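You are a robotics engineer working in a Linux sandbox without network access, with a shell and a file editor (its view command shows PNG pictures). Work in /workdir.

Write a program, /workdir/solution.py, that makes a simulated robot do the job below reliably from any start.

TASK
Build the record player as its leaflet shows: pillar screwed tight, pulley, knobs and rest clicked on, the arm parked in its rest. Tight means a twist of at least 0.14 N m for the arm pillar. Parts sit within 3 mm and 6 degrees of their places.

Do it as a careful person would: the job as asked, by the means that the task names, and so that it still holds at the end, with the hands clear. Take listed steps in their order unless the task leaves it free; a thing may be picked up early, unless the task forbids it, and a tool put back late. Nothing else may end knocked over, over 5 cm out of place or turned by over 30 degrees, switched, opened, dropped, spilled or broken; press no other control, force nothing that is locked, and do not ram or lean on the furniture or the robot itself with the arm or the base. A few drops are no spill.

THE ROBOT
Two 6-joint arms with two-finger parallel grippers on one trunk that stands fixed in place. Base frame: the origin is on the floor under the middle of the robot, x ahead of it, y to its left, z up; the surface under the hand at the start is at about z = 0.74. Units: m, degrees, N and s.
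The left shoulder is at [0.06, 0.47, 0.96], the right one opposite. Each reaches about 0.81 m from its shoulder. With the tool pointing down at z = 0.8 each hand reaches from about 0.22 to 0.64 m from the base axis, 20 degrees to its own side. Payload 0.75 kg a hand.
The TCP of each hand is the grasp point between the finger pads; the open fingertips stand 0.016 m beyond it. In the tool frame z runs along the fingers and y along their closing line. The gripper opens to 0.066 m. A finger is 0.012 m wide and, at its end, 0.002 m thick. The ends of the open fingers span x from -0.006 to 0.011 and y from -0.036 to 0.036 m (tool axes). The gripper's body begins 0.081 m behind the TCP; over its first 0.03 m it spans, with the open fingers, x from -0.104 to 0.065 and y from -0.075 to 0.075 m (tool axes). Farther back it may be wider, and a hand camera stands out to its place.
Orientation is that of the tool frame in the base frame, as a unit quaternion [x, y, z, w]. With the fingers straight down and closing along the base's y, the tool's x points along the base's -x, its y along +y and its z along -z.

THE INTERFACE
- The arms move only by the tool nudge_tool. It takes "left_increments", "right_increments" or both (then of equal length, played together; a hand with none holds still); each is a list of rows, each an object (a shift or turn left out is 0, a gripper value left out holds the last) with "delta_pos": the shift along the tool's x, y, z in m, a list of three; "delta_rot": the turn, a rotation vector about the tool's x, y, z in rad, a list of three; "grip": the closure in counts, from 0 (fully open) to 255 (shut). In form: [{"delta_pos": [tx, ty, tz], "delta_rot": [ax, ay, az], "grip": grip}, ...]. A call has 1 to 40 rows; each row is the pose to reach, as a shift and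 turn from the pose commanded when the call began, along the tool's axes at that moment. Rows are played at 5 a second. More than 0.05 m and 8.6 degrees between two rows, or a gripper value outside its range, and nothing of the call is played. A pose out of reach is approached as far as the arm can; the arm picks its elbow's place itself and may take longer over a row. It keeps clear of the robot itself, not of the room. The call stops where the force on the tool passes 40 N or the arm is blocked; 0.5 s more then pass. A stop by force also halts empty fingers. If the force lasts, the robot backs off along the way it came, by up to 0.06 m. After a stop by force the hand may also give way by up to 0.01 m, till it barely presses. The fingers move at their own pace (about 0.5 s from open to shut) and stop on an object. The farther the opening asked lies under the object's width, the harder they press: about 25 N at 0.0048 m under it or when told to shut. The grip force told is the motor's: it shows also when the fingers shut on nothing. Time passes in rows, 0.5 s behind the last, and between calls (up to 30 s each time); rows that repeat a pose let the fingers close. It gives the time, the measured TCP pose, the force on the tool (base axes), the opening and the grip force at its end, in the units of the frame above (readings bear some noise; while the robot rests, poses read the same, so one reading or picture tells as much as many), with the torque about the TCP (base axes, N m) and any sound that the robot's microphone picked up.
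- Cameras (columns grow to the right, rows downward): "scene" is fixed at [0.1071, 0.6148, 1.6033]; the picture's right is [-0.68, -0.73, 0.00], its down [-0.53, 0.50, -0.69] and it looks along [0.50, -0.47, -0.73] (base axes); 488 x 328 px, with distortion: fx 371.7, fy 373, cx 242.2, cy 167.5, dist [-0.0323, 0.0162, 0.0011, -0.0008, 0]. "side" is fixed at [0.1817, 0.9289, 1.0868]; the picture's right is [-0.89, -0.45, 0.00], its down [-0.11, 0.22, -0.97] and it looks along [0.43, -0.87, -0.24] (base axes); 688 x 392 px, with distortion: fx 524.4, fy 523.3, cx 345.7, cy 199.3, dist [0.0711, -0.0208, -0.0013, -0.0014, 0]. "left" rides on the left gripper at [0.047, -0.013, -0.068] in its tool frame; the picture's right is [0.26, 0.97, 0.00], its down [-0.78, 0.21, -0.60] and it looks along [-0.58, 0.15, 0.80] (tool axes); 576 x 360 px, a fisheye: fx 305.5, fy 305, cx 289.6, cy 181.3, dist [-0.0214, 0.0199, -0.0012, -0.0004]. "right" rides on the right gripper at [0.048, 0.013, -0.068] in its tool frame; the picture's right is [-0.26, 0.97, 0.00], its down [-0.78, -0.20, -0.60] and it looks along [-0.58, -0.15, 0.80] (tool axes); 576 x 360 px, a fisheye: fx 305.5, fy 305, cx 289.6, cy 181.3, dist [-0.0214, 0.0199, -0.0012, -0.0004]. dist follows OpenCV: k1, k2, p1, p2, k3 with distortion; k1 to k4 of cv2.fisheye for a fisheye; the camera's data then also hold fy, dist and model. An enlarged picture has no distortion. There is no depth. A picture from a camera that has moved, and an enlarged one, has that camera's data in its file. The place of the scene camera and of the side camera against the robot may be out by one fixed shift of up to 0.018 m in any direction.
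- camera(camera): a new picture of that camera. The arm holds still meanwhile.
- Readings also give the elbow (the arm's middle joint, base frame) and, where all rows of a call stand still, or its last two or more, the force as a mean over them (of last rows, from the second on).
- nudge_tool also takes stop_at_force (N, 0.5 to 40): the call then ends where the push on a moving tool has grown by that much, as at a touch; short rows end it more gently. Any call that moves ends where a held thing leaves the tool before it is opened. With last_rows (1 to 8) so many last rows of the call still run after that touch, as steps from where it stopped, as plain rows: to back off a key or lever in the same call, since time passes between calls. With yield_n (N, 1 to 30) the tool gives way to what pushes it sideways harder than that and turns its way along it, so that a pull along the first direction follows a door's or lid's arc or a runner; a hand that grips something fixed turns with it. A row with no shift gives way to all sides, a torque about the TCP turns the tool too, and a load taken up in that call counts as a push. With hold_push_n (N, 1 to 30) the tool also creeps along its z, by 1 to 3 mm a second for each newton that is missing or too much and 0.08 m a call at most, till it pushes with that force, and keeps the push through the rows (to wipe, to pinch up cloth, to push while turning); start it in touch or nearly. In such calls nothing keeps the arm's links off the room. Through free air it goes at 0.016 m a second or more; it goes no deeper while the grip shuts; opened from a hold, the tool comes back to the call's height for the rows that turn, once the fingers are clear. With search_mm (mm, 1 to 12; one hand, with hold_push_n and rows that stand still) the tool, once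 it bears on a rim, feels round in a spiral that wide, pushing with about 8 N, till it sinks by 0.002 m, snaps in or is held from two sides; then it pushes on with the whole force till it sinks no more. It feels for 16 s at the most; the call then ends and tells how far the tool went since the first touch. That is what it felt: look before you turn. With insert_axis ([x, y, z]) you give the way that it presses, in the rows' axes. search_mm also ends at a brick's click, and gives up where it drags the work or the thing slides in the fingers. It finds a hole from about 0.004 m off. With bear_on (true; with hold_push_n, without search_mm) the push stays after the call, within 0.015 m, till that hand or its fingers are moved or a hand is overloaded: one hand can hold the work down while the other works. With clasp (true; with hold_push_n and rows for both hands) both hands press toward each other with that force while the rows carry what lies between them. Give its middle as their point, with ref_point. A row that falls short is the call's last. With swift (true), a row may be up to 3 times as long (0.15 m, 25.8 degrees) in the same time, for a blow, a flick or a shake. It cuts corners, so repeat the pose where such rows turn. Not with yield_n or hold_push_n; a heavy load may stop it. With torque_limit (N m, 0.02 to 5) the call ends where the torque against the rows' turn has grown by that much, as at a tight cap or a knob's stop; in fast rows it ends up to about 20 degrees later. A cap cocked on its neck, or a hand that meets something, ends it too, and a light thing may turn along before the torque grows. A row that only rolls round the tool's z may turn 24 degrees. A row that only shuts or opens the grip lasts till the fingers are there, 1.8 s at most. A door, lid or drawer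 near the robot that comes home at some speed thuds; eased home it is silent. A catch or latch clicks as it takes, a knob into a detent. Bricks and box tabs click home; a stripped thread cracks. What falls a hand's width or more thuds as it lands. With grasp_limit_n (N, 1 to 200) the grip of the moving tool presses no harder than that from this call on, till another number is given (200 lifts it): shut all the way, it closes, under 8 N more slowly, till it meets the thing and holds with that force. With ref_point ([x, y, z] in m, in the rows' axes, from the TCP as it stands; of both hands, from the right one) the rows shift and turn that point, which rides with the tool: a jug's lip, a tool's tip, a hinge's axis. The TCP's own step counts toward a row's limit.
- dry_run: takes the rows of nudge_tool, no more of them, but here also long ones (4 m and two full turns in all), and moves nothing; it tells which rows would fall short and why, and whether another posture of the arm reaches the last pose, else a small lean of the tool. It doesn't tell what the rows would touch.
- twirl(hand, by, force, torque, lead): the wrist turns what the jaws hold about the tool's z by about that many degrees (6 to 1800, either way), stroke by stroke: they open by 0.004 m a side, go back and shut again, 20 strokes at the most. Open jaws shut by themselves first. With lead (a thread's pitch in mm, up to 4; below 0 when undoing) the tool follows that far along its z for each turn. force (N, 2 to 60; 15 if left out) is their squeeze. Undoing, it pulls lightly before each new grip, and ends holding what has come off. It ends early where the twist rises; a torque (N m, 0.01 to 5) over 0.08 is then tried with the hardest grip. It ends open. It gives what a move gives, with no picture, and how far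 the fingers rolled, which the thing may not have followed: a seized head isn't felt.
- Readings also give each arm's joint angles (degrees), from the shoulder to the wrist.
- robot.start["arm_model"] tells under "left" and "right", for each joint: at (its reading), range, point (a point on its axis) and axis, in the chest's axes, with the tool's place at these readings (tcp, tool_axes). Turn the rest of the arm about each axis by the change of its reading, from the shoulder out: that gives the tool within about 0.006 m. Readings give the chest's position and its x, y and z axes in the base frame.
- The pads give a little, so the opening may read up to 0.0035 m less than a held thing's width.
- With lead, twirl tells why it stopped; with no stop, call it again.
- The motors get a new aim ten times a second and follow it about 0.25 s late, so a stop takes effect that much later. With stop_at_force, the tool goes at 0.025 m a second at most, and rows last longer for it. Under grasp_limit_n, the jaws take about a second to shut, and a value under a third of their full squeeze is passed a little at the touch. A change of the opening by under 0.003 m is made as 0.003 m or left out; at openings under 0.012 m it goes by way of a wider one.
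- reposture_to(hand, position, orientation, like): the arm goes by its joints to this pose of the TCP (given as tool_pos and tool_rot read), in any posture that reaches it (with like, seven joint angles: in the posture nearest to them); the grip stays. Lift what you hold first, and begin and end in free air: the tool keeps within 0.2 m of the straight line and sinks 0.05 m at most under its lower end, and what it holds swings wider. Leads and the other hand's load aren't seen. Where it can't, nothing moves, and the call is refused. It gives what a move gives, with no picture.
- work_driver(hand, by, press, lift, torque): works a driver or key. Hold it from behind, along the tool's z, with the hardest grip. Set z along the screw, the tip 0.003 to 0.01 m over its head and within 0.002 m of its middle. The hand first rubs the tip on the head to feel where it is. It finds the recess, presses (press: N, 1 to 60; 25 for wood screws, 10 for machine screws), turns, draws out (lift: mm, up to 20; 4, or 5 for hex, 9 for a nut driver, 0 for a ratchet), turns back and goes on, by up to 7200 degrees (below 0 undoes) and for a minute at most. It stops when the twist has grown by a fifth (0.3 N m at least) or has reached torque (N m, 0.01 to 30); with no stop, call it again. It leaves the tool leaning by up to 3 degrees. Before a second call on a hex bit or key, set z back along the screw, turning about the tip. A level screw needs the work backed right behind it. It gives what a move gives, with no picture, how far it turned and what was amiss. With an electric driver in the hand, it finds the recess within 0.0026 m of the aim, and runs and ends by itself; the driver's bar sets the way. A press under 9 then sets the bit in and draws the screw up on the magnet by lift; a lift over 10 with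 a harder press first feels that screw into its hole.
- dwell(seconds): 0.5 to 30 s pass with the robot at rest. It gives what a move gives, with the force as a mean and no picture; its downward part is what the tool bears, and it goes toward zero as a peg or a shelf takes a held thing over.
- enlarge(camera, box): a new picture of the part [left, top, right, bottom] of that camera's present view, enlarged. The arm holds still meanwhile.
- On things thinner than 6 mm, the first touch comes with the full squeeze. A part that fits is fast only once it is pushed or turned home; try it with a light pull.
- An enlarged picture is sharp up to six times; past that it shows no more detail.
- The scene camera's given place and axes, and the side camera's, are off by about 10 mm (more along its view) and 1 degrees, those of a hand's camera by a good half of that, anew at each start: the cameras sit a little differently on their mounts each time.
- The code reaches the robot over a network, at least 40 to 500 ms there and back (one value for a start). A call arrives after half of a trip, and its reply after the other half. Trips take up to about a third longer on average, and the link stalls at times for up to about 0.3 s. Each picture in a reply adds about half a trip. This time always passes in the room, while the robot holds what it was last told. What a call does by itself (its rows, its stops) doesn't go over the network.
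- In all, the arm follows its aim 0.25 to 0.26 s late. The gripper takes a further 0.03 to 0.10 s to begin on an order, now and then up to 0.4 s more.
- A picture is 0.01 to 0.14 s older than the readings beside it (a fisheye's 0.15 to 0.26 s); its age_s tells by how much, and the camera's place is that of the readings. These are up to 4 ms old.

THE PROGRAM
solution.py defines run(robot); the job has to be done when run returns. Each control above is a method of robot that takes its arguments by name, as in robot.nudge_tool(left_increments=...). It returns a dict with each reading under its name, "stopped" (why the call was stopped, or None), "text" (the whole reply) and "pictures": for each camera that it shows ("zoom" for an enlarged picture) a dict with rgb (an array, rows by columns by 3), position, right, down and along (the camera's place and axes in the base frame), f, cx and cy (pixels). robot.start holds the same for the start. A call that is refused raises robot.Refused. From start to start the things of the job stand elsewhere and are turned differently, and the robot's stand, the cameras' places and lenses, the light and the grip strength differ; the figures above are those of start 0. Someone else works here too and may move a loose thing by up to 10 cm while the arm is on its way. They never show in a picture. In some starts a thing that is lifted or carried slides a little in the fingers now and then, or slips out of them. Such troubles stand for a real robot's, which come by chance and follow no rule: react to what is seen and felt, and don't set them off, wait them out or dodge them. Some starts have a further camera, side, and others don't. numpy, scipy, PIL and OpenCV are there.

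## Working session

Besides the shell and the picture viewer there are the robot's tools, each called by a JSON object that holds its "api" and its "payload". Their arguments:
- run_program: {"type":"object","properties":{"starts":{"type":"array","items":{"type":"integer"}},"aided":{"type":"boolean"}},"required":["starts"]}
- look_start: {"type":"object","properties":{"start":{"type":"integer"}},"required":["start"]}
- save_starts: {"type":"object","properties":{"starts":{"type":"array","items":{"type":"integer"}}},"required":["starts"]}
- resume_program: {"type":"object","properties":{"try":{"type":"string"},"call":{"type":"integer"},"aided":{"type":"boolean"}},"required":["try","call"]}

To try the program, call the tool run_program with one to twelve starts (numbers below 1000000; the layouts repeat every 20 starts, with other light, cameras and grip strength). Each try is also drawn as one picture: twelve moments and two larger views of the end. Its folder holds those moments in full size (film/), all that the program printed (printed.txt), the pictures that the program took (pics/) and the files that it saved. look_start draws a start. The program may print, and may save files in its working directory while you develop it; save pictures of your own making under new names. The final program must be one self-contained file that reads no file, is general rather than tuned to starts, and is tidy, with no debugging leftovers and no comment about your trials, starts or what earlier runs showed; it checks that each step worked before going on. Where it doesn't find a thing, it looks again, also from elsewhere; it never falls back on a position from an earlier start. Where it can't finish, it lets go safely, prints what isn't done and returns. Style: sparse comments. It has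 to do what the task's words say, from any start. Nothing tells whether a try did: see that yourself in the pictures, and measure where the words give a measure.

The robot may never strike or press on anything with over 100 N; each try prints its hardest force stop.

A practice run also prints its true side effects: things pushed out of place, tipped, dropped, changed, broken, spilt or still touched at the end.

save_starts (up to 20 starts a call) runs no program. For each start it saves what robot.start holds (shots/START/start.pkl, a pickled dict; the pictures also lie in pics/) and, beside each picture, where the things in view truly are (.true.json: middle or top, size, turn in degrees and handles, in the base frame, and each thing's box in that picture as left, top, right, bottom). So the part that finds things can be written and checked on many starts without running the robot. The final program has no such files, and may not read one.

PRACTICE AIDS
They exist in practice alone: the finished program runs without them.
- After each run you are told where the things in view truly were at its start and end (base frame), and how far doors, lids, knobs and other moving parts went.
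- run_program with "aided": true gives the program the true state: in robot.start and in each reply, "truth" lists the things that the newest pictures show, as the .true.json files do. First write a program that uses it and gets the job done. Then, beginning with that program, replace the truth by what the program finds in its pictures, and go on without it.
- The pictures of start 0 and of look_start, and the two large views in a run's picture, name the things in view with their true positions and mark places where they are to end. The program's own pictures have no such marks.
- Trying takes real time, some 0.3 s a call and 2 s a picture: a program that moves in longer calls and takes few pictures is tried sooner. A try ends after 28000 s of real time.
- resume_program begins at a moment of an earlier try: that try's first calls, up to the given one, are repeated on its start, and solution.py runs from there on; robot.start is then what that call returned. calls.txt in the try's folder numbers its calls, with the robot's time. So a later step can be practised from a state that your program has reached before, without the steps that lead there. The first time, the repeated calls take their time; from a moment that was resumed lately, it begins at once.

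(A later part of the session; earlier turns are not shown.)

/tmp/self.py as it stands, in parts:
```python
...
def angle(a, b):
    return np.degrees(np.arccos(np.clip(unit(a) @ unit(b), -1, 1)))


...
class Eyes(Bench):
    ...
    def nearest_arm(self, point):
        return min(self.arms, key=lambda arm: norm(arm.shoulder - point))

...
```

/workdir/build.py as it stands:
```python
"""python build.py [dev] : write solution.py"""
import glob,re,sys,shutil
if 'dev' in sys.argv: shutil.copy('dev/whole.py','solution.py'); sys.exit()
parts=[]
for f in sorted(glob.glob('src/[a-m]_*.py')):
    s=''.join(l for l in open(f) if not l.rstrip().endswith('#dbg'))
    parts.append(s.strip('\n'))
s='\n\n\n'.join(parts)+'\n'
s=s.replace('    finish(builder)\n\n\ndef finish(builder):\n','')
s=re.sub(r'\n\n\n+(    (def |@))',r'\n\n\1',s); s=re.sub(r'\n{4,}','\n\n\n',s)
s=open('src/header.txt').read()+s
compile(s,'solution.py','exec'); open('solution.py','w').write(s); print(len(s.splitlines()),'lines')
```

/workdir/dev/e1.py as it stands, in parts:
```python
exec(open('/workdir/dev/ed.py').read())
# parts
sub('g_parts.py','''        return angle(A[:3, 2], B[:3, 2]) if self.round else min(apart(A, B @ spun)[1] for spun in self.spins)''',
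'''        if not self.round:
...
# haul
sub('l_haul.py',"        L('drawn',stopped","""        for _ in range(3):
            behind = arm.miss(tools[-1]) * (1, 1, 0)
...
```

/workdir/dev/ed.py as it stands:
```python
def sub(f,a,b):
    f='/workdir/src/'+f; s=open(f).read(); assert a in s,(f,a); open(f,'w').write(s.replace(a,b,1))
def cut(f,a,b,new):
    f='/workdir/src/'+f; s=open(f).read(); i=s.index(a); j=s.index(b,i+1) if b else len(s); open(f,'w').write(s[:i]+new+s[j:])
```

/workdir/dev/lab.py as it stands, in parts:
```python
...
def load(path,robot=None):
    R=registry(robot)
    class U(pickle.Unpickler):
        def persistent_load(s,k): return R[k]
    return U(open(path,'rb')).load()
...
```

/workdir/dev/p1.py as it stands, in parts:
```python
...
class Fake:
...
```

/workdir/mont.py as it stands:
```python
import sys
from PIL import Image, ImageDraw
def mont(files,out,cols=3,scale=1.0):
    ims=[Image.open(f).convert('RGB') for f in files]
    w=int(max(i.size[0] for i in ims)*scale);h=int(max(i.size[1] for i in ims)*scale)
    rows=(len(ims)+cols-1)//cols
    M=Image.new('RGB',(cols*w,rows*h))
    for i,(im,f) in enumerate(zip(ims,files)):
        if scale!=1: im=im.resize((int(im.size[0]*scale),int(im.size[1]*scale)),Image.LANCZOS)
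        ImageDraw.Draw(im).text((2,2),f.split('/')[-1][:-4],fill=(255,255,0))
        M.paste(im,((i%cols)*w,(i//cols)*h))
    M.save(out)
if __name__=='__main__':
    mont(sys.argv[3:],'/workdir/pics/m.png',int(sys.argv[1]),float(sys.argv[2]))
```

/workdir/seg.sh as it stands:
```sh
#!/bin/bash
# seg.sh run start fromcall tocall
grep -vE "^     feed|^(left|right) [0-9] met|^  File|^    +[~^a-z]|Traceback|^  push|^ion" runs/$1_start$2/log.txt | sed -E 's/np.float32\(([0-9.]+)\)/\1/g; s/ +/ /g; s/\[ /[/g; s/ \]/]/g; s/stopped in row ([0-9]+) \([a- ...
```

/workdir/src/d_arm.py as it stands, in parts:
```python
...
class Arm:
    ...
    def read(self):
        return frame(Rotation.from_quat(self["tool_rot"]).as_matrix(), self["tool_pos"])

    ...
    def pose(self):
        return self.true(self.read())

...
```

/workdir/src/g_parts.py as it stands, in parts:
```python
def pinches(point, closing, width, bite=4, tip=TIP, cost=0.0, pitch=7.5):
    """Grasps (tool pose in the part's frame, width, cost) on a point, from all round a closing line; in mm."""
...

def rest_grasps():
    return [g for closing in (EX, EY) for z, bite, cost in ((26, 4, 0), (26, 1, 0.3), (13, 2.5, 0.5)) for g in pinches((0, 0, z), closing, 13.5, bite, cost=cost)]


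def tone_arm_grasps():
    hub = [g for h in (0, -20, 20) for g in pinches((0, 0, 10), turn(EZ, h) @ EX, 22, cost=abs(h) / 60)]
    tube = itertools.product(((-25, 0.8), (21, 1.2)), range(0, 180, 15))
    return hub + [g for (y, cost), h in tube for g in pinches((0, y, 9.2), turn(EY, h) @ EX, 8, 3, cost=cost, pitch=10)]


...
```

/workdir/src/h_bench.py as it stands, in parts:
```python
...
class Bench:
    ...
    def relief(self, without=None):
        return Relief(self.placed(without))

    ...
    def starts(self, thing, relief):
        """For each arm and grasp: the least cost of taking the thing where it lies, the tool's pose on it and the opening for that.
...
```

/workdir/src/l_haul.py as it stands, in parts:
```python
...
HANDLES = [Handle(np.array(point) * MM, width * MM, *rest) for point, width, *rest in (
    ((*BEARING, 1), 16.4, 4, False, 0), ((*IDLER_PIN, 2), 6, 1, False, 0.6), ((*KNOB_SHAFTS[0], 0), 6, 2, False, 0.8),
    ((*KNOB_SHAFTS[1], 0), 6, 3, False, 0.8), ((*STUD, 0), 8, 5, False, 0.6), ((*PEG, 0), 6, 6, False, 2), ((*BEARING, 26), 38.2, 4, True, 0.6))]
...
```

View /workdir/pics/m.png

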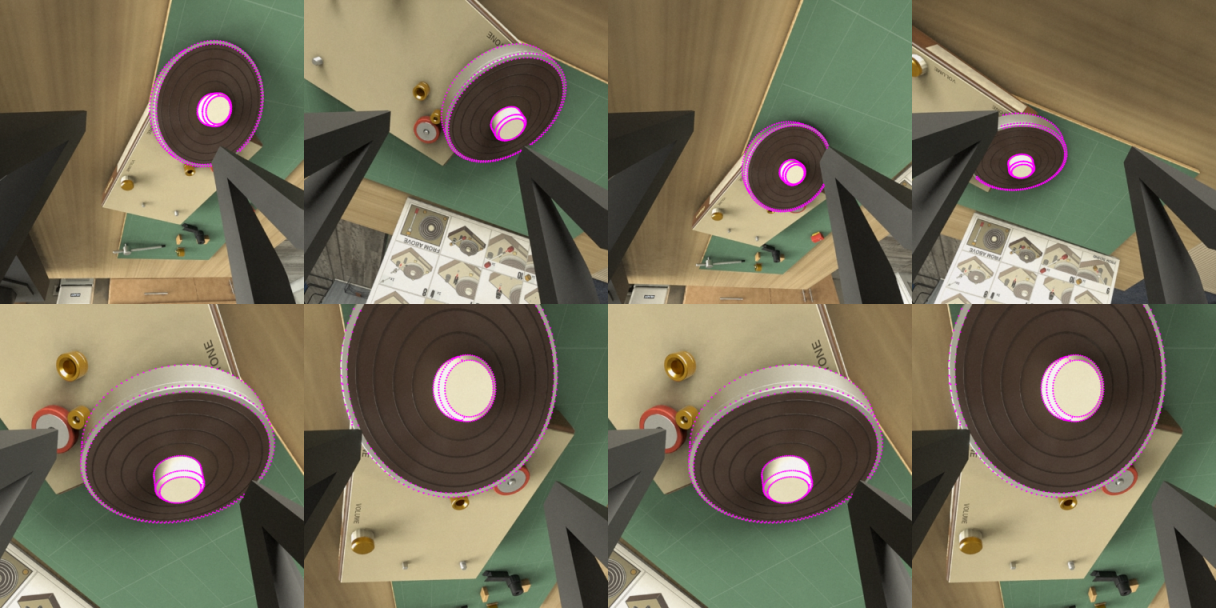

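```bash
cd /workdir && grep -B28 "TROUBLE 0 the pulley is not home" runs/031_start149/log.txt | grep -v "^     feed" | sed -E 's/ +/ /g; s/\[ /[/g' | cut -c1-120; grep -B26 "TROUBLE 2 the knob is not home" runs/031_start149/log.txt | grep -v "^     feed" | sed -E 's/ +/ /g; s/\[ /[/g' | cut -c1-120;  grep -B28 "TROUBLE 0 the pulley is not home" runs/031_start159/log.txt | grep -v "^     feed" | sed -E 's/ +/ /g; s/\[ /[/g' | cut -c1-120
```

```text
 stirred left 10.3 side [-3.4 1.8 -0.1] ang 0.7 F [1.1 -0.7 5.4] T [0.07 0.13 -0.01] w 0.0126 90
 stirred left 7.2 side [-8.2 -3.5 -0.2] ang 0.5 F [-0.2 2.2 1.5] T [0.04 -0.04 -0.02] w 0.0126 91
 fed left 8.6 side [-1. 1.1 -0. ] ang 0.2 F [-3.5 4.1 8. ] T [0.19 0.12 -0.02] w 0.0122 99
 stirred left 6.3 side [-0.4 0.6 -0. ] ang 0.3 F [-1.4 0.1 0.1] T [-0.03 -0.01 0. ] w 0.0122 100
== CK entered call 100 t 239 cpu 63 mem 576
 push 2 left 3.9 side [-0.7 0.7 -0. ] ang 0.3 F [-2.3 3.3 2.7] T [0.06 0.09 0.03] w 0.0122 101
 push 2 left 2.1 side [-0.8 0.6 -0. ] ang 0.3 F [-2. 2.9 3.3] T [0.12 0.11 0.01] w 0.0122 102
 push 2 left 1.8 side [-0.7 0.6 -0. ] ang 0.3 F [-2.7 2.8 6.9] T [0.11 0.12 0. ] w 0.0122 103
 push 4 left 1.7 side [-0.7 0.6 -0. ] ang 0.3 F [-3.7 5. 7.8] T [-0.11 -0.04 0.03] w 0.0122 104
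 push 6 left 1.7 side [-0.8 0.7 -0. ] ang 0.3 F [-3.3 2.6 10.9] T [0.09 0.08 0. ] w 0.0122 105
 push 9 left 1.7 side [-0.9 0.7 -0. ] ang 0.3 F [-1.7 1.4 11.7] T [0.07 0.06 -0.02] w 0.0122 106
 push 13 left 0.8 side [-0.6 0.7 -0. ] ang 0.3 F [-1.6 2.3 14.6] T [0.06 -0.01 -0.03] w 0.0122 107
 push 17 left 0.3 side [-0.6 0.7 -0. ] ang 0.2 F [-1. 2.6 18.2] T [0.14 0.1 -0.03] w 0.0122 108
 push 21 left 0.2 side [-0.7 0.7 -0. ] ang 0.5 F [1.1 -1.2 18.3] T [0.11 0.13 0.03] w 0.0122 109
 push 25 left -2.9 side [-0.3 -0.1 -0. ] ang 0.4 F [0.3 -1.6 17. ] T [0.06 0.09 0.01] w 0.0122 110
 push 25 left -5.2 side [-0. -0.4 0. ] ang 0.4 F [0.2 1.1 21. ] T [0.08 0.04 0.03] w 0.0122 111
locate pulley 0.83 [0.3 -0.1 5.8] [0.7 -0.4 137.8] [26, 27]
plinth met 0.71 [-0. -0.4 0. ] [0. -0. 0.] [28]
SEAT pulley short 1.6 beside 0.3 0.4 deg [-0.2 0.1 1.6]
!! TROUBLE 0 the pulley is not home call 120 rc/k_fit.py", line 211, in fit
aim met 0.79 [0.2 -0.1 -0.5] [0.2 -0.2 -0.4] [0. -0. -0.] [48, 49]
 fed left 10.2 side [-1. 1.1 -0. ] ang 0.5 F [0.1 -1.1 8.4] T [0.19 0.1 0. ] w 0.0207 221
 stirred left 9.4 side [0. 1.9 0. ] ang 0.3 F [0.7 -1.1 5.4] T [0.14 0.03 0. ] w 0.0204 222
 stirred left 6.0 side [0.1 0.1 0. ] ang 0.3 F [0.6 1.3 1.1] T [0.08 -0.02 0.02] w 0.0204 223
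== CK entered call 223 t 410 cpu 73 mem 576
 push 2 left 4.0 side [0. 0.3 0. ] ang 0.3 F [-0.3 3.2 1.8] T [0.1 0.03 0.01] w 0.0204 224
 push 2 left 3.5 side [0. 0.3 0. ] ang 0.3 F [-3.4 7. 5.7] T [0.11 0.04 -0.01] w 0.0204 225
 push 4 left 2.5 side [0.5 0.6 0. ] ang 0.3 F [-4. 4.4 12. ] T [0.12 0.04 0.01] w 0.0204 226
 push 6 left 2.5 side [0.5 0.6 0. ] ang 0.3 F [-3.9 7.9 11.1] T [-0.01 0.02 0.03] w 0.0204 227
 push 9 left 2.4 side [0.5 0.7 0. ] ang 0.2 F [-3.5 4.7 11.3] T [0.01 -0.01 0.01] w 0.0204 228
 push 13 left -0.0 side [2.2 0.6 0.1] ang 0.3 F [-1. 0.7 11.6] T [0.04 -0.01 0.05] w 0.0204 229
 push 13 left -1.9 side [3.1 0.3 0.1] ang 0.5 F [-1.5 0.5 10.4] T [0.07 0.01 0.05] w 0.0204 230
 push 13 left -4.1 side [3.4 -0.2 0.1] ang 0.3 F [0.4 0.6 13.8] T [0.1 0.02 0.02] w 0.0204 231
locate knob 0.86 [-0.1 -0.1 0.5] [-0.3 -0.2 0. ] [50, 51]
plinth met 0.66 [-0. -0.2 -0.3] [-0.1 0.3 -0.1] [52]
SEAT knob short 1.0 beside 0.2 0.1 deg [0.2 -0. 1. ]
!! TROUBLE 2 the knob is not home call 240 rc/k_fit.py", line 211, in fit
plinth met 0.81 [-0.6 0.3 0.3] [0.1 -0.3 -0.2] [33]
aim met 0.86 [-0. -0. 0.2] [0.1 0. 0.2] [0. 0. 0.] [34, 35]
 fed left 8.6 side [-0.8 0.1 -0. ] ang 0.2 F [2.2 1.8 8.3] T [-0.1 0.1 -0.03] w 0.0121 143
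 stirred left 3.1 side [0.1 0.5 0. ] ang 0.3 F [2.9 2.3 0.4] T [-0.07 0.07 -0.01] w 0.0121 144
== CK entered call 144 t 365 cpu 79 mem 622
 push 2 left 1.1 side [-0.5 -0.1 -0. ] ang 0.3 F [0.4 -0.3 4.9] T [-0.1 0.06 0. ] w 0.0121 145
 push 2 left 0.9 side [-0.6 -0.1 -0. ] ang 0.4 F [0.5 -0.6 9.6] T [-0.13 0.07 0. ] w 0.0121 146
 push 4 left 1.1 side [-0.6 -0.1 -0. ] ang 0.4 F [-2.6 -1.3 5.2] T [-0.04 0.03 0.01] w 0.0121 147
 push 6 left 1.0 side [-0.6 -0.2 -0. ] ang 0.3 F [-5.3 -4.4 6.7] T [0.05 -0.08 0.01] w 0.0121 148
 push 9 left 1.0 side [-0.6 -0.1 -0. ] ang 0.3 F [-0.5 -0.3 10.3] T [0.02 -0.01 0.02] w 0.0121 149
 push 13 left 0.9 side [-0.7 -0.1 -0. ] ang 0.3 F [-0.2 0.1 14.4] T [-0.09 0.1 0.03] w 0.0121 150
 push 17 left 0.8 side [-0.7 -0.1 -0. ] ang 0.3 F [-3.1 -2. 16.7] T [0.07 -0.02 -0.02] w 0.0121 151
 push 21 left 0.7 side [-0.8 -0. -0. ] ang 0.3 F [2.4 1.7 19.5] T [-0.08 0.1 0.02] w 0.0121 152
 push 25 left -2.7 side [-0.1 1. -0. ] ang 0.2 F [0.2 1.2 19.1] T [0. -0.06 0. ] w 0.0123 153
 push 25 left -4.8 side [0.3 1.2 0. ] ang 0.3 F [2.6 2.4 20.8] T [-0.04 0.05 -0.01] w 0.0121 154
locate pulley 0.85 [-0.4 0.7 5.4] [0.7 -0.4 -0. ] [36, 37]
plinth met 0.72 [-0.4 -0.2 -0.9] [0. 0.2 0.2] [38]
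SEAT pulley short 1.9 beside 0.7 0.5 deg [0.6 0.4 1.9]
!! TROUBLE 0 the pulley is not home call 163 rc/k_fit.py", line 211, in fit
```

```bash
cd /workdir && ./seg.sh 031 157 50 344 | grep -E "PULL|drawn N|drawn S|moved|TROUBLE|at grasp|plan "
```

```text
PULL 0 gain 26.5 [-104.8 -75.8 0.] right [-32.5 21.5] -15 deg [] 
at grasp True [2.2 1. 0.6] [0.2 -0.1 -0.]
drawn None asked [-49.1 49.7 0.] got [-45.7 43.4 0.3] skew 2 tilt 7 F [9.3 -2.1 -1.6] w 0.0055 73
moved [-26.7 11.3 0.] [-0.1 -0.1 -16.8]
PULL 0 gain 15.4 [30.1 -75.8 0.] right [-46.7 -18.] -15 deg ['tone arm'] climbs
plan tone arm right goal cost 0.8 0.8 0.0 w8/16 tilt 5 4
at grasp True [0.3 1.1 0.3] [-0.2 -0.5 0.]
PULL 0 gain 20.1 [30.1 -75.8 0.] right [-46.7 -18.] -15 deg [] climbs
at grasp True [0.5 -1. 0.8] [-1.2 0.6 -0.2]
drawn None asked [-48.1 -8.5 13.7] got [-45.7 -11. 5.1] skew 29 tilt 38 F [14.3 3.8 -7.7] w 0.0057 123
moved [-22.7 -20.5 0.7] [0.5 -1.2 -14.]
PULL 0 gain 7.7 [80.3 -22.1 0.] right [-184.7 182.9] 1 deg ['pulley', 'pillar', 'arm rest'] climbs
plan pulley left goal cost 0.0 0.0 0.0 w14/22 tilt 1 0
at grasp True [0.3 -0.2 -0.1] [0.1 -0.4 0.5]
PULL 0 gain 12.7 [80.3 -22.1 0.] right [-184.7 182.9] 1 deg ['pillar', 'arm rest'] climbs
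plan pillar left goal cost 0.4 0.0 0.0 w22/30 tilt 1 0
at grasp True [0.8 -0.4 -0.6] [0.1 -1. 0.1]
PULL 0 gain 17.7 [80.3 -22.1 0.] right [-184.7 182.9] 1 deg ['arm rest'] climbs
plan arm rest right stage [0.436 -0.166 0.757] z90 cost 0.0 0.1 4.9 w14/22 tilt 1 0
at grasp True [0.7 0.4 0.2] [-0.5 -0.5 0.1]
PULL 0 gain 23.4 [80.3 -22.1 0.] right [-184.7 182.9] 1 deg [] climbs
at grasp True [0.4 0. -0.3] [1.3 -2.1 0.]
drawn None asked [-34.2 36.6 10.3] got [-22.8 18.3 13.5] skew 2 tilt 31 F [-2.2 -7.2 -7.1] w 0.0065 235
moved [-32.2 10.2 -0.] [-0. -0. -1.3]
PULL 0 gain 22.4 [80.3 -22.1 0.] right [-182.4 185.2] -1 deg [] climbs
at grasp True [0.7 0.7 -0.5] [0.9 -1.9 -0.1]
drawn STOP r5 the held thing left th asked [-34.3 36.4 10.3] got [-25.4 40.7 22.8] skew 1 tilt 31 F [0.7 0. -2.6] w 0.0 253
moved [-1.6 1.3 0.2] [-0. -0.1 0.4]
!! TROUBLE 0 the plinth does not follow call 257 l.py", line 166, in bring_near
PULL 0 gain 22.5 [80.3 -22.1 0.] right [-183.2 184.5] -1 deg [] climbs
at grasp True [0.1 -0.1 -0.2] [1. -1.9 0.]
drawn None asked [-34.3 36.4 10.3] got [-21. 18.6 13.3] skew 1 tilt 31 F [3.5 -3. -8.1] w 0.0065 272
moved [-29.7 9.7 0.] [0. -0.1 -0.9]
PULL 0 gain 23.3 [-39.8 5. 1.] right [-164.1 160.9] -3 deg [] 
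at grasp True [0.2 1. -0.1] [-0.1 -1.1 -0.1]
drawn None asked [-49.5 49.5 0.] got [-47.2 46.4 -1.5] skew 1 tilt 23 F [2.3 -9.6 -3.7] w 0.0165 291
moved [-72.2 16.3 0.] [0. -0.1 -2.4]
PULL 0 gain 17.1 [-71. 46.6 2.] right [-100.1 120.1] 10 deg [] 
at grasp True [1.7 0.1 -0.1] [-0.2 -1.4 0.1]
moved [-29.7 15.1 -0.] [0. -0. 2.5]
PULL 0 gain 16.6 [-71. 46.6 2.] left [-75.7 90.] 7 deg [] 
at grasp True [0.2 -1.5 1.1] [-0.7 0.2 0.3]
!! TROUBLE 0 the grasp has missed call 327 _hands.py", line 31, in clench
PULL 0 gain 16.9 [-71. 46.6 2.] left [-88.8 69.5] 12 deg [] 
at grasp True [-0.9 -1.7 2.7] [0.2 -0.2 0.1]
!! TROUBLE 0 the grasp has missed call 344 _hands.py", line 31, in clench
```

```bash
cd /workdir && python - <<'EOF'
exec(open('/workdir/dev/ed.py').read())
sub('l_haul.py','((*IDLER_PIN, 2), 6','((*IDLER_PIN, 4.5), 6')
EOF
(python dev/p3.py 0:1 0 1 2 3 4 5 6 7 8 9 > /tmp/a.txt 2>&1 &  python dev/p3.py 0:1 10 11 12 13 14 15 16 17 18 19 > /tmp/b.txt 2>&1; wait); cat /tmp/a.txt /tmp/b.txt
```

```text
0 0 <<l l l l l r(stroke 110) r r r rl  | [465. 106.] -162 8s
1 0 <l l l ~l l r r(4)rr r(5)r r r  | [434. -32.] -173 14s
2 0 <<<r l ll l l rr rr r r r  | [364. -62.] 179 10s
3 0 l<<l l l l l <r rr r r r  | [491. -63.] -96 12s
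4 0 <<<l lr l ll l r ~rrr ~r r ~r  | [397. -87.] -143 16s
5 0 ~<<l l l l ll rl ~rr rl r(4) r  | [389.  -8.] 19 17s
6 0 l l ll l l ~rl rl ll ~rl r  | [405. 149.] -4 18s
7 0 <<l(4) l l l l r rr r r r  | [412. -63.] -135 13s
8 0 <l l l l l rll rr r r r  | [373.  -8.] 2 14s
9 0 l l l l l rl rr rl rl r  | [429.  63.] -5 16s
10 0 <l l l l l r ~rr r ~r r  | [452. -24.] -89 10s
11 0 <l l l <l l <<ll ll ~rl rl rl  | [463. 229.] -88 13s
12 0 ^^<^<<<l l l l l r rr r r r  | [441. -64.] -71 9s
13 0 ~<<<l l l l l r ~rrr rl r r  | [386.   1.] 159 15s
14 0 <<<l l l l l ~<rll r(4)r ~r r r  | [357.  -4.] -2 16s
15 0 l<<<l ~l ~l l l r ~!e the arm rest!!e the arm rest!!e the arm rest!!e the arm rest!!e the arm rest! FAILED | [446.  12.] -116 8s
16 0 <<<l l l l l rr rrr r r r  | [445.  35.] -125 14s
17 0 <r^<<rr<<<l ~l lr lr ~l lr r rr ~r r  | [ 376. -103.] 3 22s
18 0 l l<l l l ~l <lr rrr r r rr  | [460. -42.] -92 16s
19 0 ~lr lr <l l l rr rrr ~r r r  | [418. -40.] -166 15s
```

```bash
cd /workdir && grep -A12 "^def rest_shape" src/c_shapes.py; cat > dev/q22.py <<'EOF'
exec(open('/workdir/dev/p1.py').read().split("if __name__")[0])
import __main__
exec(open('/workdir/dev/p3.py').read().split('import re',1)[1].split("if __name__")[0]); import re
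for f in sys.argv[1:]:
    b=load(f,Fake()); t=[t for t in b.things if t.part is REST][0]; a=b.nearest_arm(t.middle)
    print(t.middle,norm((t.middle-a.shoulder)[:2]),'axis vs radial',angle(t.pose[:3,2],(t.middle-a.shoulder)*(1,1,0)),t.pose[2,:3],b.starts(t,b.relief(t))[0].min())
EOF
python dev/q22.py /tmp/fail_15_0.pkl /tmp/fail_024_89_0.pkl; grep -h "no longer there\|is not there" runs/0{24,29,30,31}_*/log.txt | cut -c1-70 | sort | uniq -c | sort -rn | grep -v platter | head -20
```

```text
def rest_shape():
    s = Shape(1)
    s.block((-6.75, 6.75), (-6.75, 6.75), (0, 8.9), "black")
    s.block((-6.75, 6.75), (-6.75, 6.75), (8.9, 36.8), "black")
    for side in (1, -1):
        s.block((side * 5.6, side * 6.9), (-7.2, 7.2), (36.8, 46), "black", edges=False)
        s.outline([(side * 6.8, y, z) for y, z in ((-7.2, 36.8), (7.2, 36.8), (7.2, 46), (-7.2, 46))])
    s.ring(3.3, 0, facing=-1)
    return s


def tone_arm_shape():
    s = Shape(1.5)
[ 0.682 -0.189  0.757] 0.6826225825172247 axis vs radial 84.47396695112022 [0. 1. 0.] inf
[ 0.702 -0.116  0.756] 0.7325465746779128 axis vs radial 140.13012286895164 [-0.998 -0.067 -0.013] inf
      1 !! TROUBLE 8 what the hand was to take is not there call 635 j_hands.p
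      1 !! TROUBLE 8 the balance weight is no longer there call 647 _eyes.py",
      1 !! TROUBLE 7 the tone arm is no longer there call 978 _eyes.py", line 
      1 !! TROUBLE 7 the tone arm is no longer there call 870 _eyes.py", line 
      1 !! TROUBLE 7 the tone arm is no longer there call 749 _eyes.py", line 
      1 !! TROUBLE 7 the tone arm is no longer there call 1466 _eyes.py", line
      1 !! TROUBLE 7 the tone arm is no longer there call 1330 _eyes.py", line
      1 !! TROUBLE 7 the tone arm is no longer there call 1222 _eyes.py", line
      1 !! TROUBLE 7 the tone arm is no longer there call 1114 _eyes.py", line
      1 !! TROUBLE 6 the arm rest is no longer there call 587 _eyes.py", line 
      1 !! TROUBLE 5 what the hand was to take is not there call 441 j_hands.p
      1 !! TROUBLE 5 what the hand was to take is not there call 433 j_hands.p
      1 !! TROUBLE 5 what the hand was to take is not there call 425 j_hands.p
      1 !! TROUBLE 5 the pillar is no longer there call 466 _eyes.py", line 21
      1 !! TROUBLE 5 the pillar is no longer there call 381 _eyes.py", line 21
      1 !! TROUBLE 5 the pillar is no longer there call 365 _eyes.py", line 21
      1 !! TROUBLE 5 the pillar is no longer there call 322 _eyes.py", line 21
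      1 !! TROUBLE 2 the knob is no longer there call 164 _eyes.py", line 210,
      1 !! TROUBLE 0 what the hand was to take is not there call 81 j_hands.py
      1 !! TROUBLE 0 the pulley is no longer there call 87 _eyes.py", line 232
```

```bash
cd /workdir && python - <<'EOF'
exec(open('/workdir/dev/ed.py').read())
cut('g_parts.py','def rest_grasps','def tone_arm_grasps','''def rest_grasps():
    across = itertools.product((EX, EY), ((26, 4, 0), (26, 1, 0.3), (13, 2.5, 0.5)))
    return [g for closing, (z, bite, cost) in across for g in pinches((0, 0, z), closing, 13.5, bite, cost=cost)] + pinches((0, 0, 23), EZ, 46, 3, cost=3)


''')
EOF
python dev/q22.py /tmp/fail_15_0.pkl /tmp/fail_024_89_0.pkl; python dev/p3.py 0:1 15 6; python build.py dev
```

```text
[ 0.682 -0.189  0.757] 0.6826225825172247 axis vs radial 84.47396695112022 [0. 1. 0.] 3.9801836328031976
[ 0.702 -0.116  0.756] 0.7325465746779128 axis vs radial 140.13012286895164 [-0.998 -0.067 -0.013] inf
15 0 l<<<l ~l ~l l l r ~r(4)rr r r r  | [446.  12.] -116 15s
6 0 l l ll l l ~rl rl ll ~rl r  | [405. 149.] -4 19s
```

{"api": "run_program", "payload": {"starts": [177,163,178,145,150,151,161,152], "aided": true}}

```text
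start 177: the program ran to its end; ended at 1480 s after 934 calls; force stops 0; side effects: none; picture: runs/032_start177/film.png
truly, at the start (base frame, m): player plinth middle [0.672, -0.141, 0.777], turned 1.0 degrees; idler wheel middle [0.422, 0.239, 0.755], turned -137.0 degrees; turntable platter middle [0.619, 0.211, 0.77], turned -93.0 degrees; tone arm middle [0.423, -0.144, 0.758], turned -147.0 degrees; balance weight middle [0.561, -0.397, 0.762], turned -93.0 degrees; pickup head middle [0.411, -0.273, 0.759], turned 71.0 degrees; motor pulley middle [0.432, 0.147, 0.757], turned -6.0 degrees; arm pillar middle [0.509, 0.072, 0.766], turned 2.0 degrees; arm rest middle [0.42, -0.072, 0.757], turned -33.0 degrees; control knob middle [0.419, 0.375, 0.758], turned 121.0 degrees; control knob middle [0.482, 0.266, 0.758], turned 44.0 degrees; green work board middle [0.55, -0.046, 0.754], turned -93.0 degrees
truly, at the end (base frame, m): player plinth middle [0.458, -0.055, 0.779], turned -91.0 degrees; idler wheel middle [0.505, 0.015, 0.8], turned -167.0 degrees; turntable platter middle [0.463, -0.015, 0.815], turned -124.0 degrees; tone arm middle [0.473, -0.135, 0.829], turned -91.0 degrees; balance weight middle [0.533, -0.136, 0.834], turned -91.0 degrees; pickup head middle [0.392, -0.134, 0.831], turned -91.0 degrees; motor pulley middle [0.48, 0.016, 0.802], turned -24.0 degrees; arm pillar middle [0.512, -0.136, 0.809], turned 157.0 degrees; arm rest middle [0.435, -0.135, 0.816], turned 91.0 degrees; control knob middle [0.382, -0.084, 0.802], turned 31.0 degrees; control knob middle [0.383, 0.051, 0.802], turned 43.0 degrees
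The record player is built.

start 163: the program ran to its end; ended at 1573 s after 739 calls; force stops 0; side effects: none; picture: runs/032_start163/film.png
truly, at the start (base frame, m): player plinth middle [0.538, -0.033, 0.779], turned -91.0 degrees; idler wheel middle [0.475, 0.151, 0.755], turned -97.0 degrees; turntable platter middle [0.632, 0.225, 0.77], turned -91.0 degrees; tone arm middle [0.461, -0.357, 0.76], turned 89.0 degrees; balance weight middle [0.596, -0.384, 0.762], turned -91.0 degrees; pickup head middle [0.697, -0.147, 0.759], turned 151.0 degrees; motor pulley middle [0.62, 0.345, 0.757], turned -109.0 degrees; arm pillar middle [0.622, -0.278, 0.766], turned 129.0 degrees; arm rest middle [0.582, -0.246, 0.757], turned -21.0 degrees; control knob middle [0.415, 0.064, 0.758], turned -51.0 degrees; control knob middle [0.435, 0.369, 0.758], turned -17.0 degrees; green work board middle [0.573, -0.034, 0.754], turned -91.0 degrees
truly, at the end (base frame, m): player plinth middle [0.46, -0.042, 0.779], turned -105.0 degrees; idler wheel middle [0.523, 0.014, 0.8], turned -113.0 degrees; turntable platter middle [0.475, -0.005, 0.815], turned -102.0 degrees; tone arm middle [0.454, -0.124, 0.829], turned -105.0 degrees; balance weight middle [0.512, -0.139, 0.834], turned -105.0 degrees; pickup head middle [0.376, -0.102, 0.831], turned -105.0 degrees; motor pulley middle [0.498, 0.021, 0.802], turned -157.0 degrees; arm pillar middle [0.492, -0.134, 0.809], turned 112.0 degrees; arm rest middle [0.418, -0.114, 0.816], turned -105.0 degrees; control knob middle [0.413, 0.079, 0.802], turned -97.0 degrees; control knob middle [0.378, -0.052, 0.802], turned -33.0 degrees
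The record player is built.

start 178: the program ran to its end; ended at 1322 s after 751 calls; force stops 0; side effects: none; picture: runs/032_start178/film.png
truly, at the start (base frame, m): player plinth middle [0.505, -0.055, 0.779], turned -91.0 degrees; idler wheel middle [0.389, 0.418, 0.755], turned -159.0 degrees; turntable platter middle [0.586, 0.252, 0.77], turned -90.0 degrees; tone arm middle [0.508, -0.301, 0.76], turned 166.0 degrees; balance weight middle [0.561, -0.358, 0.762], turned -90.0 degrees; pickup head middle [0.524, -0.463, 0.756], turned -1.0 degrees; motor pulley middle [0.373, -0.077, 0.757], turned 96.0 degrees; arm pillar middle [0.371, 0.055, 0.766], turned -170.0 degrees; arm rest middle [0.561, -0.458, 0.747], turned -96.0 degrees; control knob middle [0.386, 0.187, 0.758], turned 147.0 degrees; control knob middle [0.435, 0.141, 0.758], turned -104.0 degrees; green work board middle [0.531, -0.008, 0.754], turned -90.0 degrees
truly, at the end (base frame, m): player plinth middle [0.493, -0.06, 0.779], turned -97.0 degrees; idler wheel middle [0.548, 0.004, 0.8], turned 140.0 degrees; turntable platter middle [0.503, -0.022, 0.815], turned -99.0 degrees; tone arm middle [0.499, -0.141, 0.829], turned -98.0 degrees; balance weight middle [0.558, -0.149, 0.834], turned -98.0 degrees; pickup head middle [0.419, -0.13, 0.831], turned -100.0 degrees; motor pulley middle [0.523, 0.008, 0.802], turned 105.0 degrees; arm pillar middle [0.538, -0.147, 0.809], turned -108.0 degrees; arm rest middle [0.461, -0.137, 0.816], turned 82.0 degrees; control knob middle [0.414, -0.08, 0.802], turned 81.0 degrees; control knob middle [0.431, 0.054, 0.802], turned -97.0 degrees
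Trying again: stopped in row 7 (left hand): the held thing left the tool; the commanded pose is now the measured one
Trying again: what the hand was to take is not there
Trying again: the knob is no longer there
The record player is built.

start 145: the program ran to its end; ended at 1259 s after 755 calls; force stops 0; side effects: none; picture: runs/032_start145/film.png
truly, at the start (base frame, m): player plinth middle [0.542, 0.032, 0.779], turned 20.0 degrees; idler wheel middle [0.469, 0.223, 0.755], turned -169.0 degrees; turntable platter middle [0.671, 0.278, 0.77], turned -90.0 degrees; tone arm middle [0.505, -0.34, 0.76], turned 88.0 degrees; balance weight middle [0.643, -0.332, 0.762], turned -90.0 degrees; pickup head middle [0.626, -0.174, 0.759], turned 1.0 degrees; motor pulley middle [0.531, 0.416, 0.757], turned -33.0 degrees; arm pillar middle [0.498, -0.287, 0.766], turned -21.0 degrees; arm rest middle [0.556, -0.304, 0.757], turned 117.0 degrees; control knob middle [0.474, 0.42, 0.758], turned -147.0 degrees; control knob middle [0.54, 0.345, 0.758], turned -14.0 degrees; green work board middle [0.615, 0.019, 0.754], turned -90.0 degrees
truly, at the end (base frame, m): player plinth middle [0.396, 0.002, 0.775], turned 11.0 degrees; idler wheel middle [0.316, 0.034, 0.792], turned 171.0 degrees; turntable platter middle [0.354, -0.001, 0.808], turned -126.0 degrees; tone arm middle [0.469, 0.032, 0.828], turned 11.0 degrees; balance weight middle [0.457, 0.091, 0.833], turned 11.0 degrees; pickup head middle [0.484, -0.047, 0.83], turned 10.0 degrees; motor pulley middle [0.321, 0.009, 0.794], turned -88.0 degrees; arm pillar middle [0.462, 0.071, 0.808], turned -171.0 degrees; arm rest middle [0.477, -0.005, 0.815], turned 11.0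 degrees; control knob middle [0.439, -0.067, 0.798], turned 135.0 degrees; control knob middle [0.307, -0.093, 0.792], turned -79.0 degrees
The record player is built.

start 150: the program ran to its end; ended at 1153 s after 700 calls; force stops 1, the hardest at 42 N; side effects: none; picture: runs/032_start150/film.png
truly, at the start (base frame, m): player plinth middle [0.483, 0.015, 0.779], turned -91.0 degrees; idler wheel middle [0.445, 0.407, 0.755], turned 88.0 degrees; turntable platter middle [0.576, 0.322, 0.77], turned 21.0 degrees; tone arm middle [0.599, -0.244, 0.764], turned -68.0 degrees; balance weight middle [0.545, -0.335, 0.762], turned -91.0 degrees; pickup head middle [0.411, -0.215, 0.759], turned -78.0 degrees; motor pulley middle [0.606, 0.085, 0.757], turned 34.0 degrees; arm pillar middle [0.463, -0.333, 0.766], turned 68.0 degrees; arm rest middle [0.368, -0.33, 0.757], turned -71.0 degrees; control knob middle [0.405, 0.351, 0.758], turned 163.0 degrees; control knob middle [0.444, 0.168, 0.758], turned 48.0 degrees; green work board middle [0.518, 0.015, 0.754], turned -91.0 degrees
truly, at the end (base frame, m): player plinth middle [0.429, -0.046, 0.779], turned -85.0 degrees; idler wheel middle [0.469, 0.029, 0.8], turned 55.0 degrees; turntable platter middle [0.43, -0.006, 0.815], turned -19.0 degrees; tone arm middle [0.453, -0.124, 0.829], turned -85.0 degrees; balance weight middle [0.512, -0.119, 0.834], turned -85.0 degrees; pickup head middle [0.372, -0.132, 0.831], turned -84.0 degrees; arm pillar middle [0.492, -0.121, 0.809], turned -53.0 degrees; arm rest middle [0.415, -0.128, 0.816], turned -84.0 degrees; control knob middle [0.357, -0.083, 0.802], turned 153.0 degrees; control knob middle [0.344, 0.051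, 0.802], turned 39.0 degrees
Trying again: the pulley is not home
Trying again: the pulley is not home
Trying again: the pulley is not home
The record player is built.

start 151: the program ran to its end; ended at 1777 s after 940 calls; force stops 0; side effects: none; picture: runs/032_start151/film.png
truly, at the start (base frame, m): player plinth middle [0.5, 0.09, 0.779], turned -90.0 degrees; idler wheel middle [0.364, 0.178, 0.753], turned 74.0 degrees; turntable platter middle [0.577, 0.392, 0.77], turned -40.0 degrees; tone arm middle [0.404, -0.148, 0.758], turned 155.0 degrees; balance weight middle [0.565, -0.26, 0.762], turned -90.0 degrees; pickup head middle [0.667, -0.079, 0.759], turned 36.0 degrees; motor pulley middle [0.631, 0.177, 0.757], turned 29.0 degrees; arm pillar middle [0.651, 0.129, 0.766], turned 83.0 degrees; arm rest middle [0.378, -0.029, 0.757], turned -176.0 degrees; control knob middle [0.442, 0.349, 0.758], turned 118.0 degrees; control knob middle [0.391, 0.293, 0.758], turned 139.0 degrees; green work board middle [0.535, 0.09, 0.754], turned -90.0 degrees
truly, at the end (base frame, m): player plinth middle [0.468, 0.245, 0.779], turned -88.0 degrees; idler wheel middle [0.513, 0.318, 0.8], turned 150.0 degrees; turntable platter middle [0.472, 0.286, 0.815], turned -59.0 degrees; tone arm middle [0.486, 0.166, 0.828], turned -88.0 degrees; balance weight middle [0.546, 0.168, 0.834], turned -88.0 degrees; pickup head middle [0.405, 0.163, 0.831], turned -89.0 degrees; motor pulley middle [0.487, 0.317, 0.802], turned 18.0 degrees; arm pillar middle [0.526, 0.167, 0.809], turned -8.0 degrees; arm rest middle [0.449, 0.165, 0.816], turned 92.0 degrees; control knob middle [0.393, 0.213, 0.802], turned 89.0 degrees; control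 knob middle [0.389, 0.348, 0.802], turned 139.0 degrees
Trying again: the balance weight is no longer there
Trying again: stopped in row 5 (left hand): the held thing left the tool; the commanded pose is now the measured one
The record player is built.

start 161: the program ran to its end; ended at 5315 s after 1137 calls; force stops 0; side effects: none; picture: runs/032_start161/film.png
truly, at the start (base frame, m): player plinth middle [0.499, -0.08, 0.779], turned 177.0 degrees; idler wheel middle [0.42, 0.317, 0.755], turned 38.0 degrees; turntable platter middle [0.588, 0.239, 0.77], turned 1.0 degrees; tone arm middle [0.711, -0.241, 0.758], turned 71.0 degrees; balance weight middle [0.604, -0.416, 0.762], turned -89.0 degrees; pickup head middle [0.431, -0.348, 0.759], turned -112.0 degrees; motor pulley middle [0.478, 0.316, 0.757], turned -178.0 degrees; arm pillar middle [0.547, -0.366, 0.766], turned 118.0 degrees; arm rest middle [0.658, -0.141, 0.757], turned -170.0 degrees; control knob middle [0.415, 0.202, 0.758], turned 45.0 degrees; control knob middle [0.585, 0.359, 0.758], turned 31.0 degrees
truly, at the end (base frame, m): player plinth middle [0.499, -0.08, 0.779], turned 177.0 degrees; idler wheel middle [0.42, 0.317, 0.755], turned 38.0 degrees; turntable platter middle [0.588, 0.239, 0.77], turned 1.0 degrees; tone arm middle [0.711, -0.241, 0.758], turned 71.0 degrees; balance weight middle [0.604, -0.416, 0.762], turned -89.0 degrees; pickup head middle [0.431, -0.348, 0.759], turned -112.0 degrees; motor pulley middle [0.478, 0.316, 0.757], turned -178.0 degrees; arm pillar middle [0.547, -0.366, 0.766], turned 118.0 degrees; arm rest middle [0.658, -0.141, 0.757], turned -170.0 degrees; control knob middle [0.415, 0.202, 0.758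], turned 45.0 degrees; control knob middle [0.585, 0.359, 0.758], turned 31.0 degrees
Trying again: what the hand was to take is not there
Trying again: what the hand was to take is not there
Trying again: what the hand was to take is not there
Trying again: what the hand was to take is not there
Trying again: what the hand was to take is not there
Trying again: what the hand was to take is not there
Trying again: what the hand was to take is not there
Trying again: what the hand was to take is not there
Trying again: what the hand was to take is not there
Trying again: what the hand was to take is not there
Trying again: what the hand was to take is not there
Trying again: what the hand was to take is not there
Trying again: what the hand was to take is not there
Trying again: what the hand was to take is not there
Trying again: what the hand was to take is not there
Not fitted: pulley, idler wheel, knob, knob, platter, pillar, arm rest, tone arm, balance weight, pickup head

start 152: the program ran to its end; ended at 1768 s after 910 calls; force stops 0; side effects: none; picture: runs/032_start152/film.png
truly, at the start (base frame, m): player plinth middle [0.672, -0.129, 0.777], turned -5.0 degrees; idler wheel middle [0.415, 0.375, 0.753], turned 46.0 degrees; turntable platter middle [0.624, 0.193, 0.77], turned -96.0 degrees; tone arm middle [0.603, -0.299, 0.76], turned 73.0 degrees; balance weight middle [0.539, -0.412, 0.762], turned -96.0 degrees; pickup head middle [0.413, -0.283, 0.759], turned 64.0 degrees; motor pulley middle [0.521, 0.335, 0.757], turned 74.0 degrees; arm pillar middle [0.637, -0.408, 0.766], turned -28.0 degrees; arm rest middle [0.581, -0.46, 0.757], turned -41.0 degrees; control knob middle [0.435, 0.173, 0.758], turned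 -101.0 degrees; control knob middle [0.443, 0.299, 0.758], turned 179.0 degrees; green work board middle [0.543, -0.061, 0.754], turned -96.0 degrees
truly, at the end (base frame, m): player plinth middle [0.431, -0.075, 0.779], turned -60.0 degrees; idler wheel middle [0.436, 0.009, 0.8], turned -77.0 degrees; turntable platter middle [0.416, -0.038, 0.815], turned -126.0 degrees; tone arm middle [0.486, -0.136, 0.829], turned -59.0 degrees; balance weight middle [0.537, -0.106, 0.834], turned -59.0 degrees; pickup head middle [0.416, -0.178, 0.831], turned -57.0 degrees; motor pulley middle [0.413, -0.003, 0.802], turned 24.0 degrees; arm pillar middle [0.519, -0.116, 0.809], turned -153.0 degrees; arm rest middle [0.453, -0.155, 0.816], turned -59.0 degrees; control knob middle [0.313, -0.023, 0.802], turned -110.0 degrees; control knob middle [0.381, -0.14, 0.802], turned -154.0 degrees
Trying again: the pulley is not home
Trying again: the knob is not home
The record player is built.
```

```bash
cd /workdir; ./seg.sh 032 161 0 100 | head -50; grep -E "^(left|right) [0-9] met" runs/032_start161/log.txt | head -12; ./seg.sh 031 141 0 60 | head -8
```

```text
find plinth met 0.47 [-135.4 -68.4 -16.6] [-0.1 1.5 80.] 0
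find plinth met 0.20 [-155.5 -70.8 18.] [-0.2 2.1 80.2] 1
find plinth met 0.44 [204.2 159.9 7.3] [0.4 3.1 43.3] 2
find plinth met 0.48 [233.9 105.7 -27.4] [7.4 -8.1 166.6] 3
find plinth met 0.50 [-158.1 -18.6 19.5] [-2.9 -1.2 -99.9] 4
find plinth met 0.74 [16.2 -2.1 2.4] [1.1 6.1 -88.6] 5
plinth [545.9 -40.5 792.5] [-0.4 -0.1 -175.7] board [545.6 -28.2 750.] [-0. 0. -94.2] [array([6.6, 0. , -0.5, -4. , 2.4, 1.8]), array([3.4, 1.8, 2.3, 
brown [('tter', 0.76, 2), ('tter', 0.47, 2)]
 found platter [604.7 288. 774.8] tilt 1 0.76 6
red [('head', 0.92, 1), ('head', 0.82, 1), ('head', 0.78, 1), ('heel', 0.78, 1), ('head', 0.77, 1), ('heel', 0.74, 2), ('head', 0.73, 1), ('heel', 0.5
 found pickup head [426.4 -379.1 757.9] tilt 3 0.92 7
 found idler wheel [508.6 -311.4 768.] tilt 33 0.78 8
brass [('ight', 0.89, 1), ('lley', 0.86, 1), ('ight', 0.83, 2), ('lley', 0.8, 2), ('knob', 0.79, 2), ('knob', 0.79, 1), ('knob', 0.78, 2), ('lley', 0.
 found balance weight [595.8 -489.1 751.9] tilt 84 0.89 9
 found pulley [494.9 -76.6 800.9] tilt 2 0.86 10
 found knob [591.7 401.9 753.3] tilt 17 0.79 11
 found knob [437.3 234.7 758.9] tilt 3 0.78 12
black [('llar', 0.8, 2), ('llar', 0.76, 1), ('rest', 0.75, 1), ('llar', 0.69, 1), ('rest', 0.68, 1), ('rest', 0.66, 1), ('rest', 0.65, 2), ('rest', 0.
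 found pillar [561.1 -363.9 726.1] tilt 4 0.80 13
 found arm rest [649.7 -155.4 758.5] tilt 85 0.68 14
grey [(' arm', 0.79, 2), (' arm', 0.64, 1), (' arm', 0.55, 1), (' arm', 0.47, 2)]
 found tone arm [798.1 -182.8 748.8] tilt 89 0.79 15
locate pickup head 0.47 [-24.8 -12.2 -4.5] [1.2 13.9 1.5] [16, 17]
locate idler wheel 0.05 [4.7 0.8 0.8] [5.3 -24.4 1.5] [18, 19]
locate balance weight 0.07 [-0.7 5.3 -3.3] [-7. 1.9 -0.] [20, 21]
locate pulley 0.74 [18.2 -5.4 -10.5] [56.1 71.9 74.6] [22, 23]
locate knob 0.90 [1.3 -2.7 8.7] [-15.8 18.5 159.7] [24, 25]
locate pillar 0.66 [-17.8 10.9 16.5] [4.5 1.2 0.] [26, 27]
locate arm rest 0.35 [-18.9 -15.7 44.8] [-175. -7.9 -2.7] [28, 29]
locate tone arm 0.05 [4.6 -0.2 3.] [-7.7 -59. -3.8] [30, 31]
red [('head', 0.82, 1), ('head', 0.77, 1), ('heel', 0.74, 2), ('head', 0.73, 1), ('heel', 0.55, 1), ('heel', 0.55, 1), ('heel', 0.53, 1), ('heel', 0.4
 found pickup head [455.4 -334.3 756.8] tilt 12 0.77 32
 found idler wheel [430.6 348.3 753.6] tilt 6 0.74 33
brass [('ight', 0.83, 2), ('ight', 0.78, 1), ('ight', 0.59, 1), ('ight', 0.49, 1)]
 found balance weight [606. -427. 727.5] tilt 88 0.83 34
black [('llar', 0.76, 1), ('rest', 0.75, 1), ('llar', 0.74, 1), ('rest', 0.7, 1), ('llar', 0.69, 1), ('rest', 0.67, 1), ('rest', 0.65, 2), ('rest', 0.
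 found pillar [538.5 -421.9 763.5] tilt 4 0.76 35
 found arm rest [576.9 -458.6 756.2] tilt 97 0.70 36
grey [(' arm', 0.79, 2), (' arm', 0.64, 1), (' arm', 0.55, 1), (' arm', 0.47, 2)]
 found tone arm [519.4 313.7 766.5] tilt 164 0.55 37
locate pickup head 0.49 [16.2 -18.9 -4.9] [5.2 -11.2 -1.6] [38, 39]
locate idler wheel 0.89 [-1.6 -1.5 5.9] [1.4 5.6 0.] [40, 41]
locate pillar 0.05 [-0.6 2.5 -2.1] [1.6 4.3 -0.] [42, 43]
locate arm rest 0.16 [-8.8 -2.5 6.] [-2.4 3.1 106.7] [44, 45]
locate tone arm 0.16 [10.9 -2. 11.6] [1.2 -62.8 -2.3] [46, 47]
red [('head', 0.82, 1), ('head', 0.73, 1)]
 found pickup head [368.8 -289.3 757.2] tilt 9 0.73 48
black [('rest', 0.75, 1), ('llar', 0.69, 1), ('rest', 0.65, 2), ('rest', 0.63, 1), ('llar', 0.61, 1), ('llar', 0.46, 2), ('rest', 0.44, 1), ('llar', 0
 found arm rest [710.1 -81.3 755.5] tilt 88 0.65 49
 found pillar [613.9 -316.9 762.4] tilt 96 0.61 50
right 2 met 0.23 [ 71.5 -54.2  35.2] [2.1 0.5 0.7]
right 3 met 0.25 [-35.4  -8.4  32.1] [ 3.7  1.3 -0.5]
right 4 met 0.24 [70.5 -1.4 -6.6] [1.1 0.7 1.2]
right 5 met 0.24 [71.2 14.2 -0.7] [ 1.5  1.3 -0.6]
right 6 met 0.20 [64.   3.4 -1.2] [0.5 0.9 0.5]
left 2 met 0.77 [ 4.6 43.2 16.6] [ 9.1 -3.4 -2.3]
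left 3 met 0.77 [ 4.6  7.8 -5.6] [-0.4 -0.5  0.8]
left 4 met 0.71 [32.6 -2.1  0.2] [ 3.7 -1.4 -2.3]
left 5 met 0.74 [ 5.5  0.5 -1.7] [ 0.5  0.  -0.3]
left 6 met 0.72 [-0.1  0.6 -0.3] [0.3 0.4 0. ]
find plinth met 0.80 [40.4 -3.1 1.1] [-2.8 4.1 179.5] 0
find plinth met 0.83 [-21.1 10.8 6.2] [-1.2 3.6 0.7] 1
plinth [501.3 -78.2 793.9] [-0.6 -0.1 177.8] board [569.4 -64.4 750.] [0. -0. -88.2] [array([2.2, -0.5, 0.3, -4.5, 1.8, 4.2]), array([-1.1, -0.5, 0.5,
brown [('tter', 0.86, 2)]
 found platter [585. 242.1 773.1] tilt 1 0.86 2
red [('heel', 0.83, 2), ('head', 0.75, 2), ('heel', 0.45, 2)]
 found idler wheel [415. 317.5 760.9] tilt 3 0.83 3
 found pickup head [431.7 -348.6 757.1] tilt 2 0.75 4
```

```bash
cd /workdir && R=runs/032_start161; cp $R/pics/004_scene.png /tmp/sc.png; python mont.py 3 0.66 /tmp/sc.png $R/v_000.jpg $R/v_001.jpg $R/v_002.jpg $R/v_004.jpg $R/v_005.jpg; cat dev/sv.py | head -30
```

```text
exec(open('/workdir/dev/p1.py').read().split("if __name__")[0])
import re
def survey_views(d):
    m=re.search(r'CK surveyed call (\d+)',open(d+'/log.txt').read())
    if not m: return None,None
    b=load(f'{d}/ck_{m[1]}.pkl',Fake()); views=[]
    T=open(d+'/texts.txt').read().split('--- ')[1:int(m[1])+1]
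    sides=[re.search(r"'camera': '(\w+)'",t)[1] for t in T if t.split()[1]=='enlarge']
    for side,f in zip(sides,sorted(glob.glob(d+'/pics/*zoom.png'))):
        v=loadview(f); a=b.arms[side=='right']; s=np.array(a.seats); told=frame(Rotation.from_matrix(s[:,:3,:3]).mean().as_matrix(),s[:,:3,3].mean(0))
        v.arm,v.read,v.width=a,v.told@inv(told),0.066
        if v.focal[0]<450: views.append(a.place(v))
    return b,views
def truths(b,n):
    T=layout(n); c=[np.array(t['centre']) for t in T if t['name']=='player plinth'][0]; sh=(b.plinth[:3,3]-c)*(1,1,0)
    return [(NAMES[t['name']],np.array(t['centre'])+sh) for t in T if t['name'] in NAMES]
def zooms(d):
    T=open(d+'/texts.txt').read().split('--- ')[1:]
    C=[(int(t.split()[0]),re.search(r"'camera': '(\w+)'",t)[1]) for t in T if t.split()[1]=='enlarge']
    return [(c,s,f) for (c,s),f in zip(C,sorted(glob.glob(d+'/pics/*zoom.png'),key=lambda f:int(f.split('/')[-1].split('_')[0])))]
def zview(b,side,f,width=0.066):
    v=loadview(f); a=b.arms[side=='right']; s=np.array(a.seats); told=frame(Rotation.from_matrix(s[:,:3,:3]).mean().as_matrix(),s[:,:3,3].mean(0))
    v.arm,v.read,v.width=a,v.told@inv(told),width; return a.place(v)
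```

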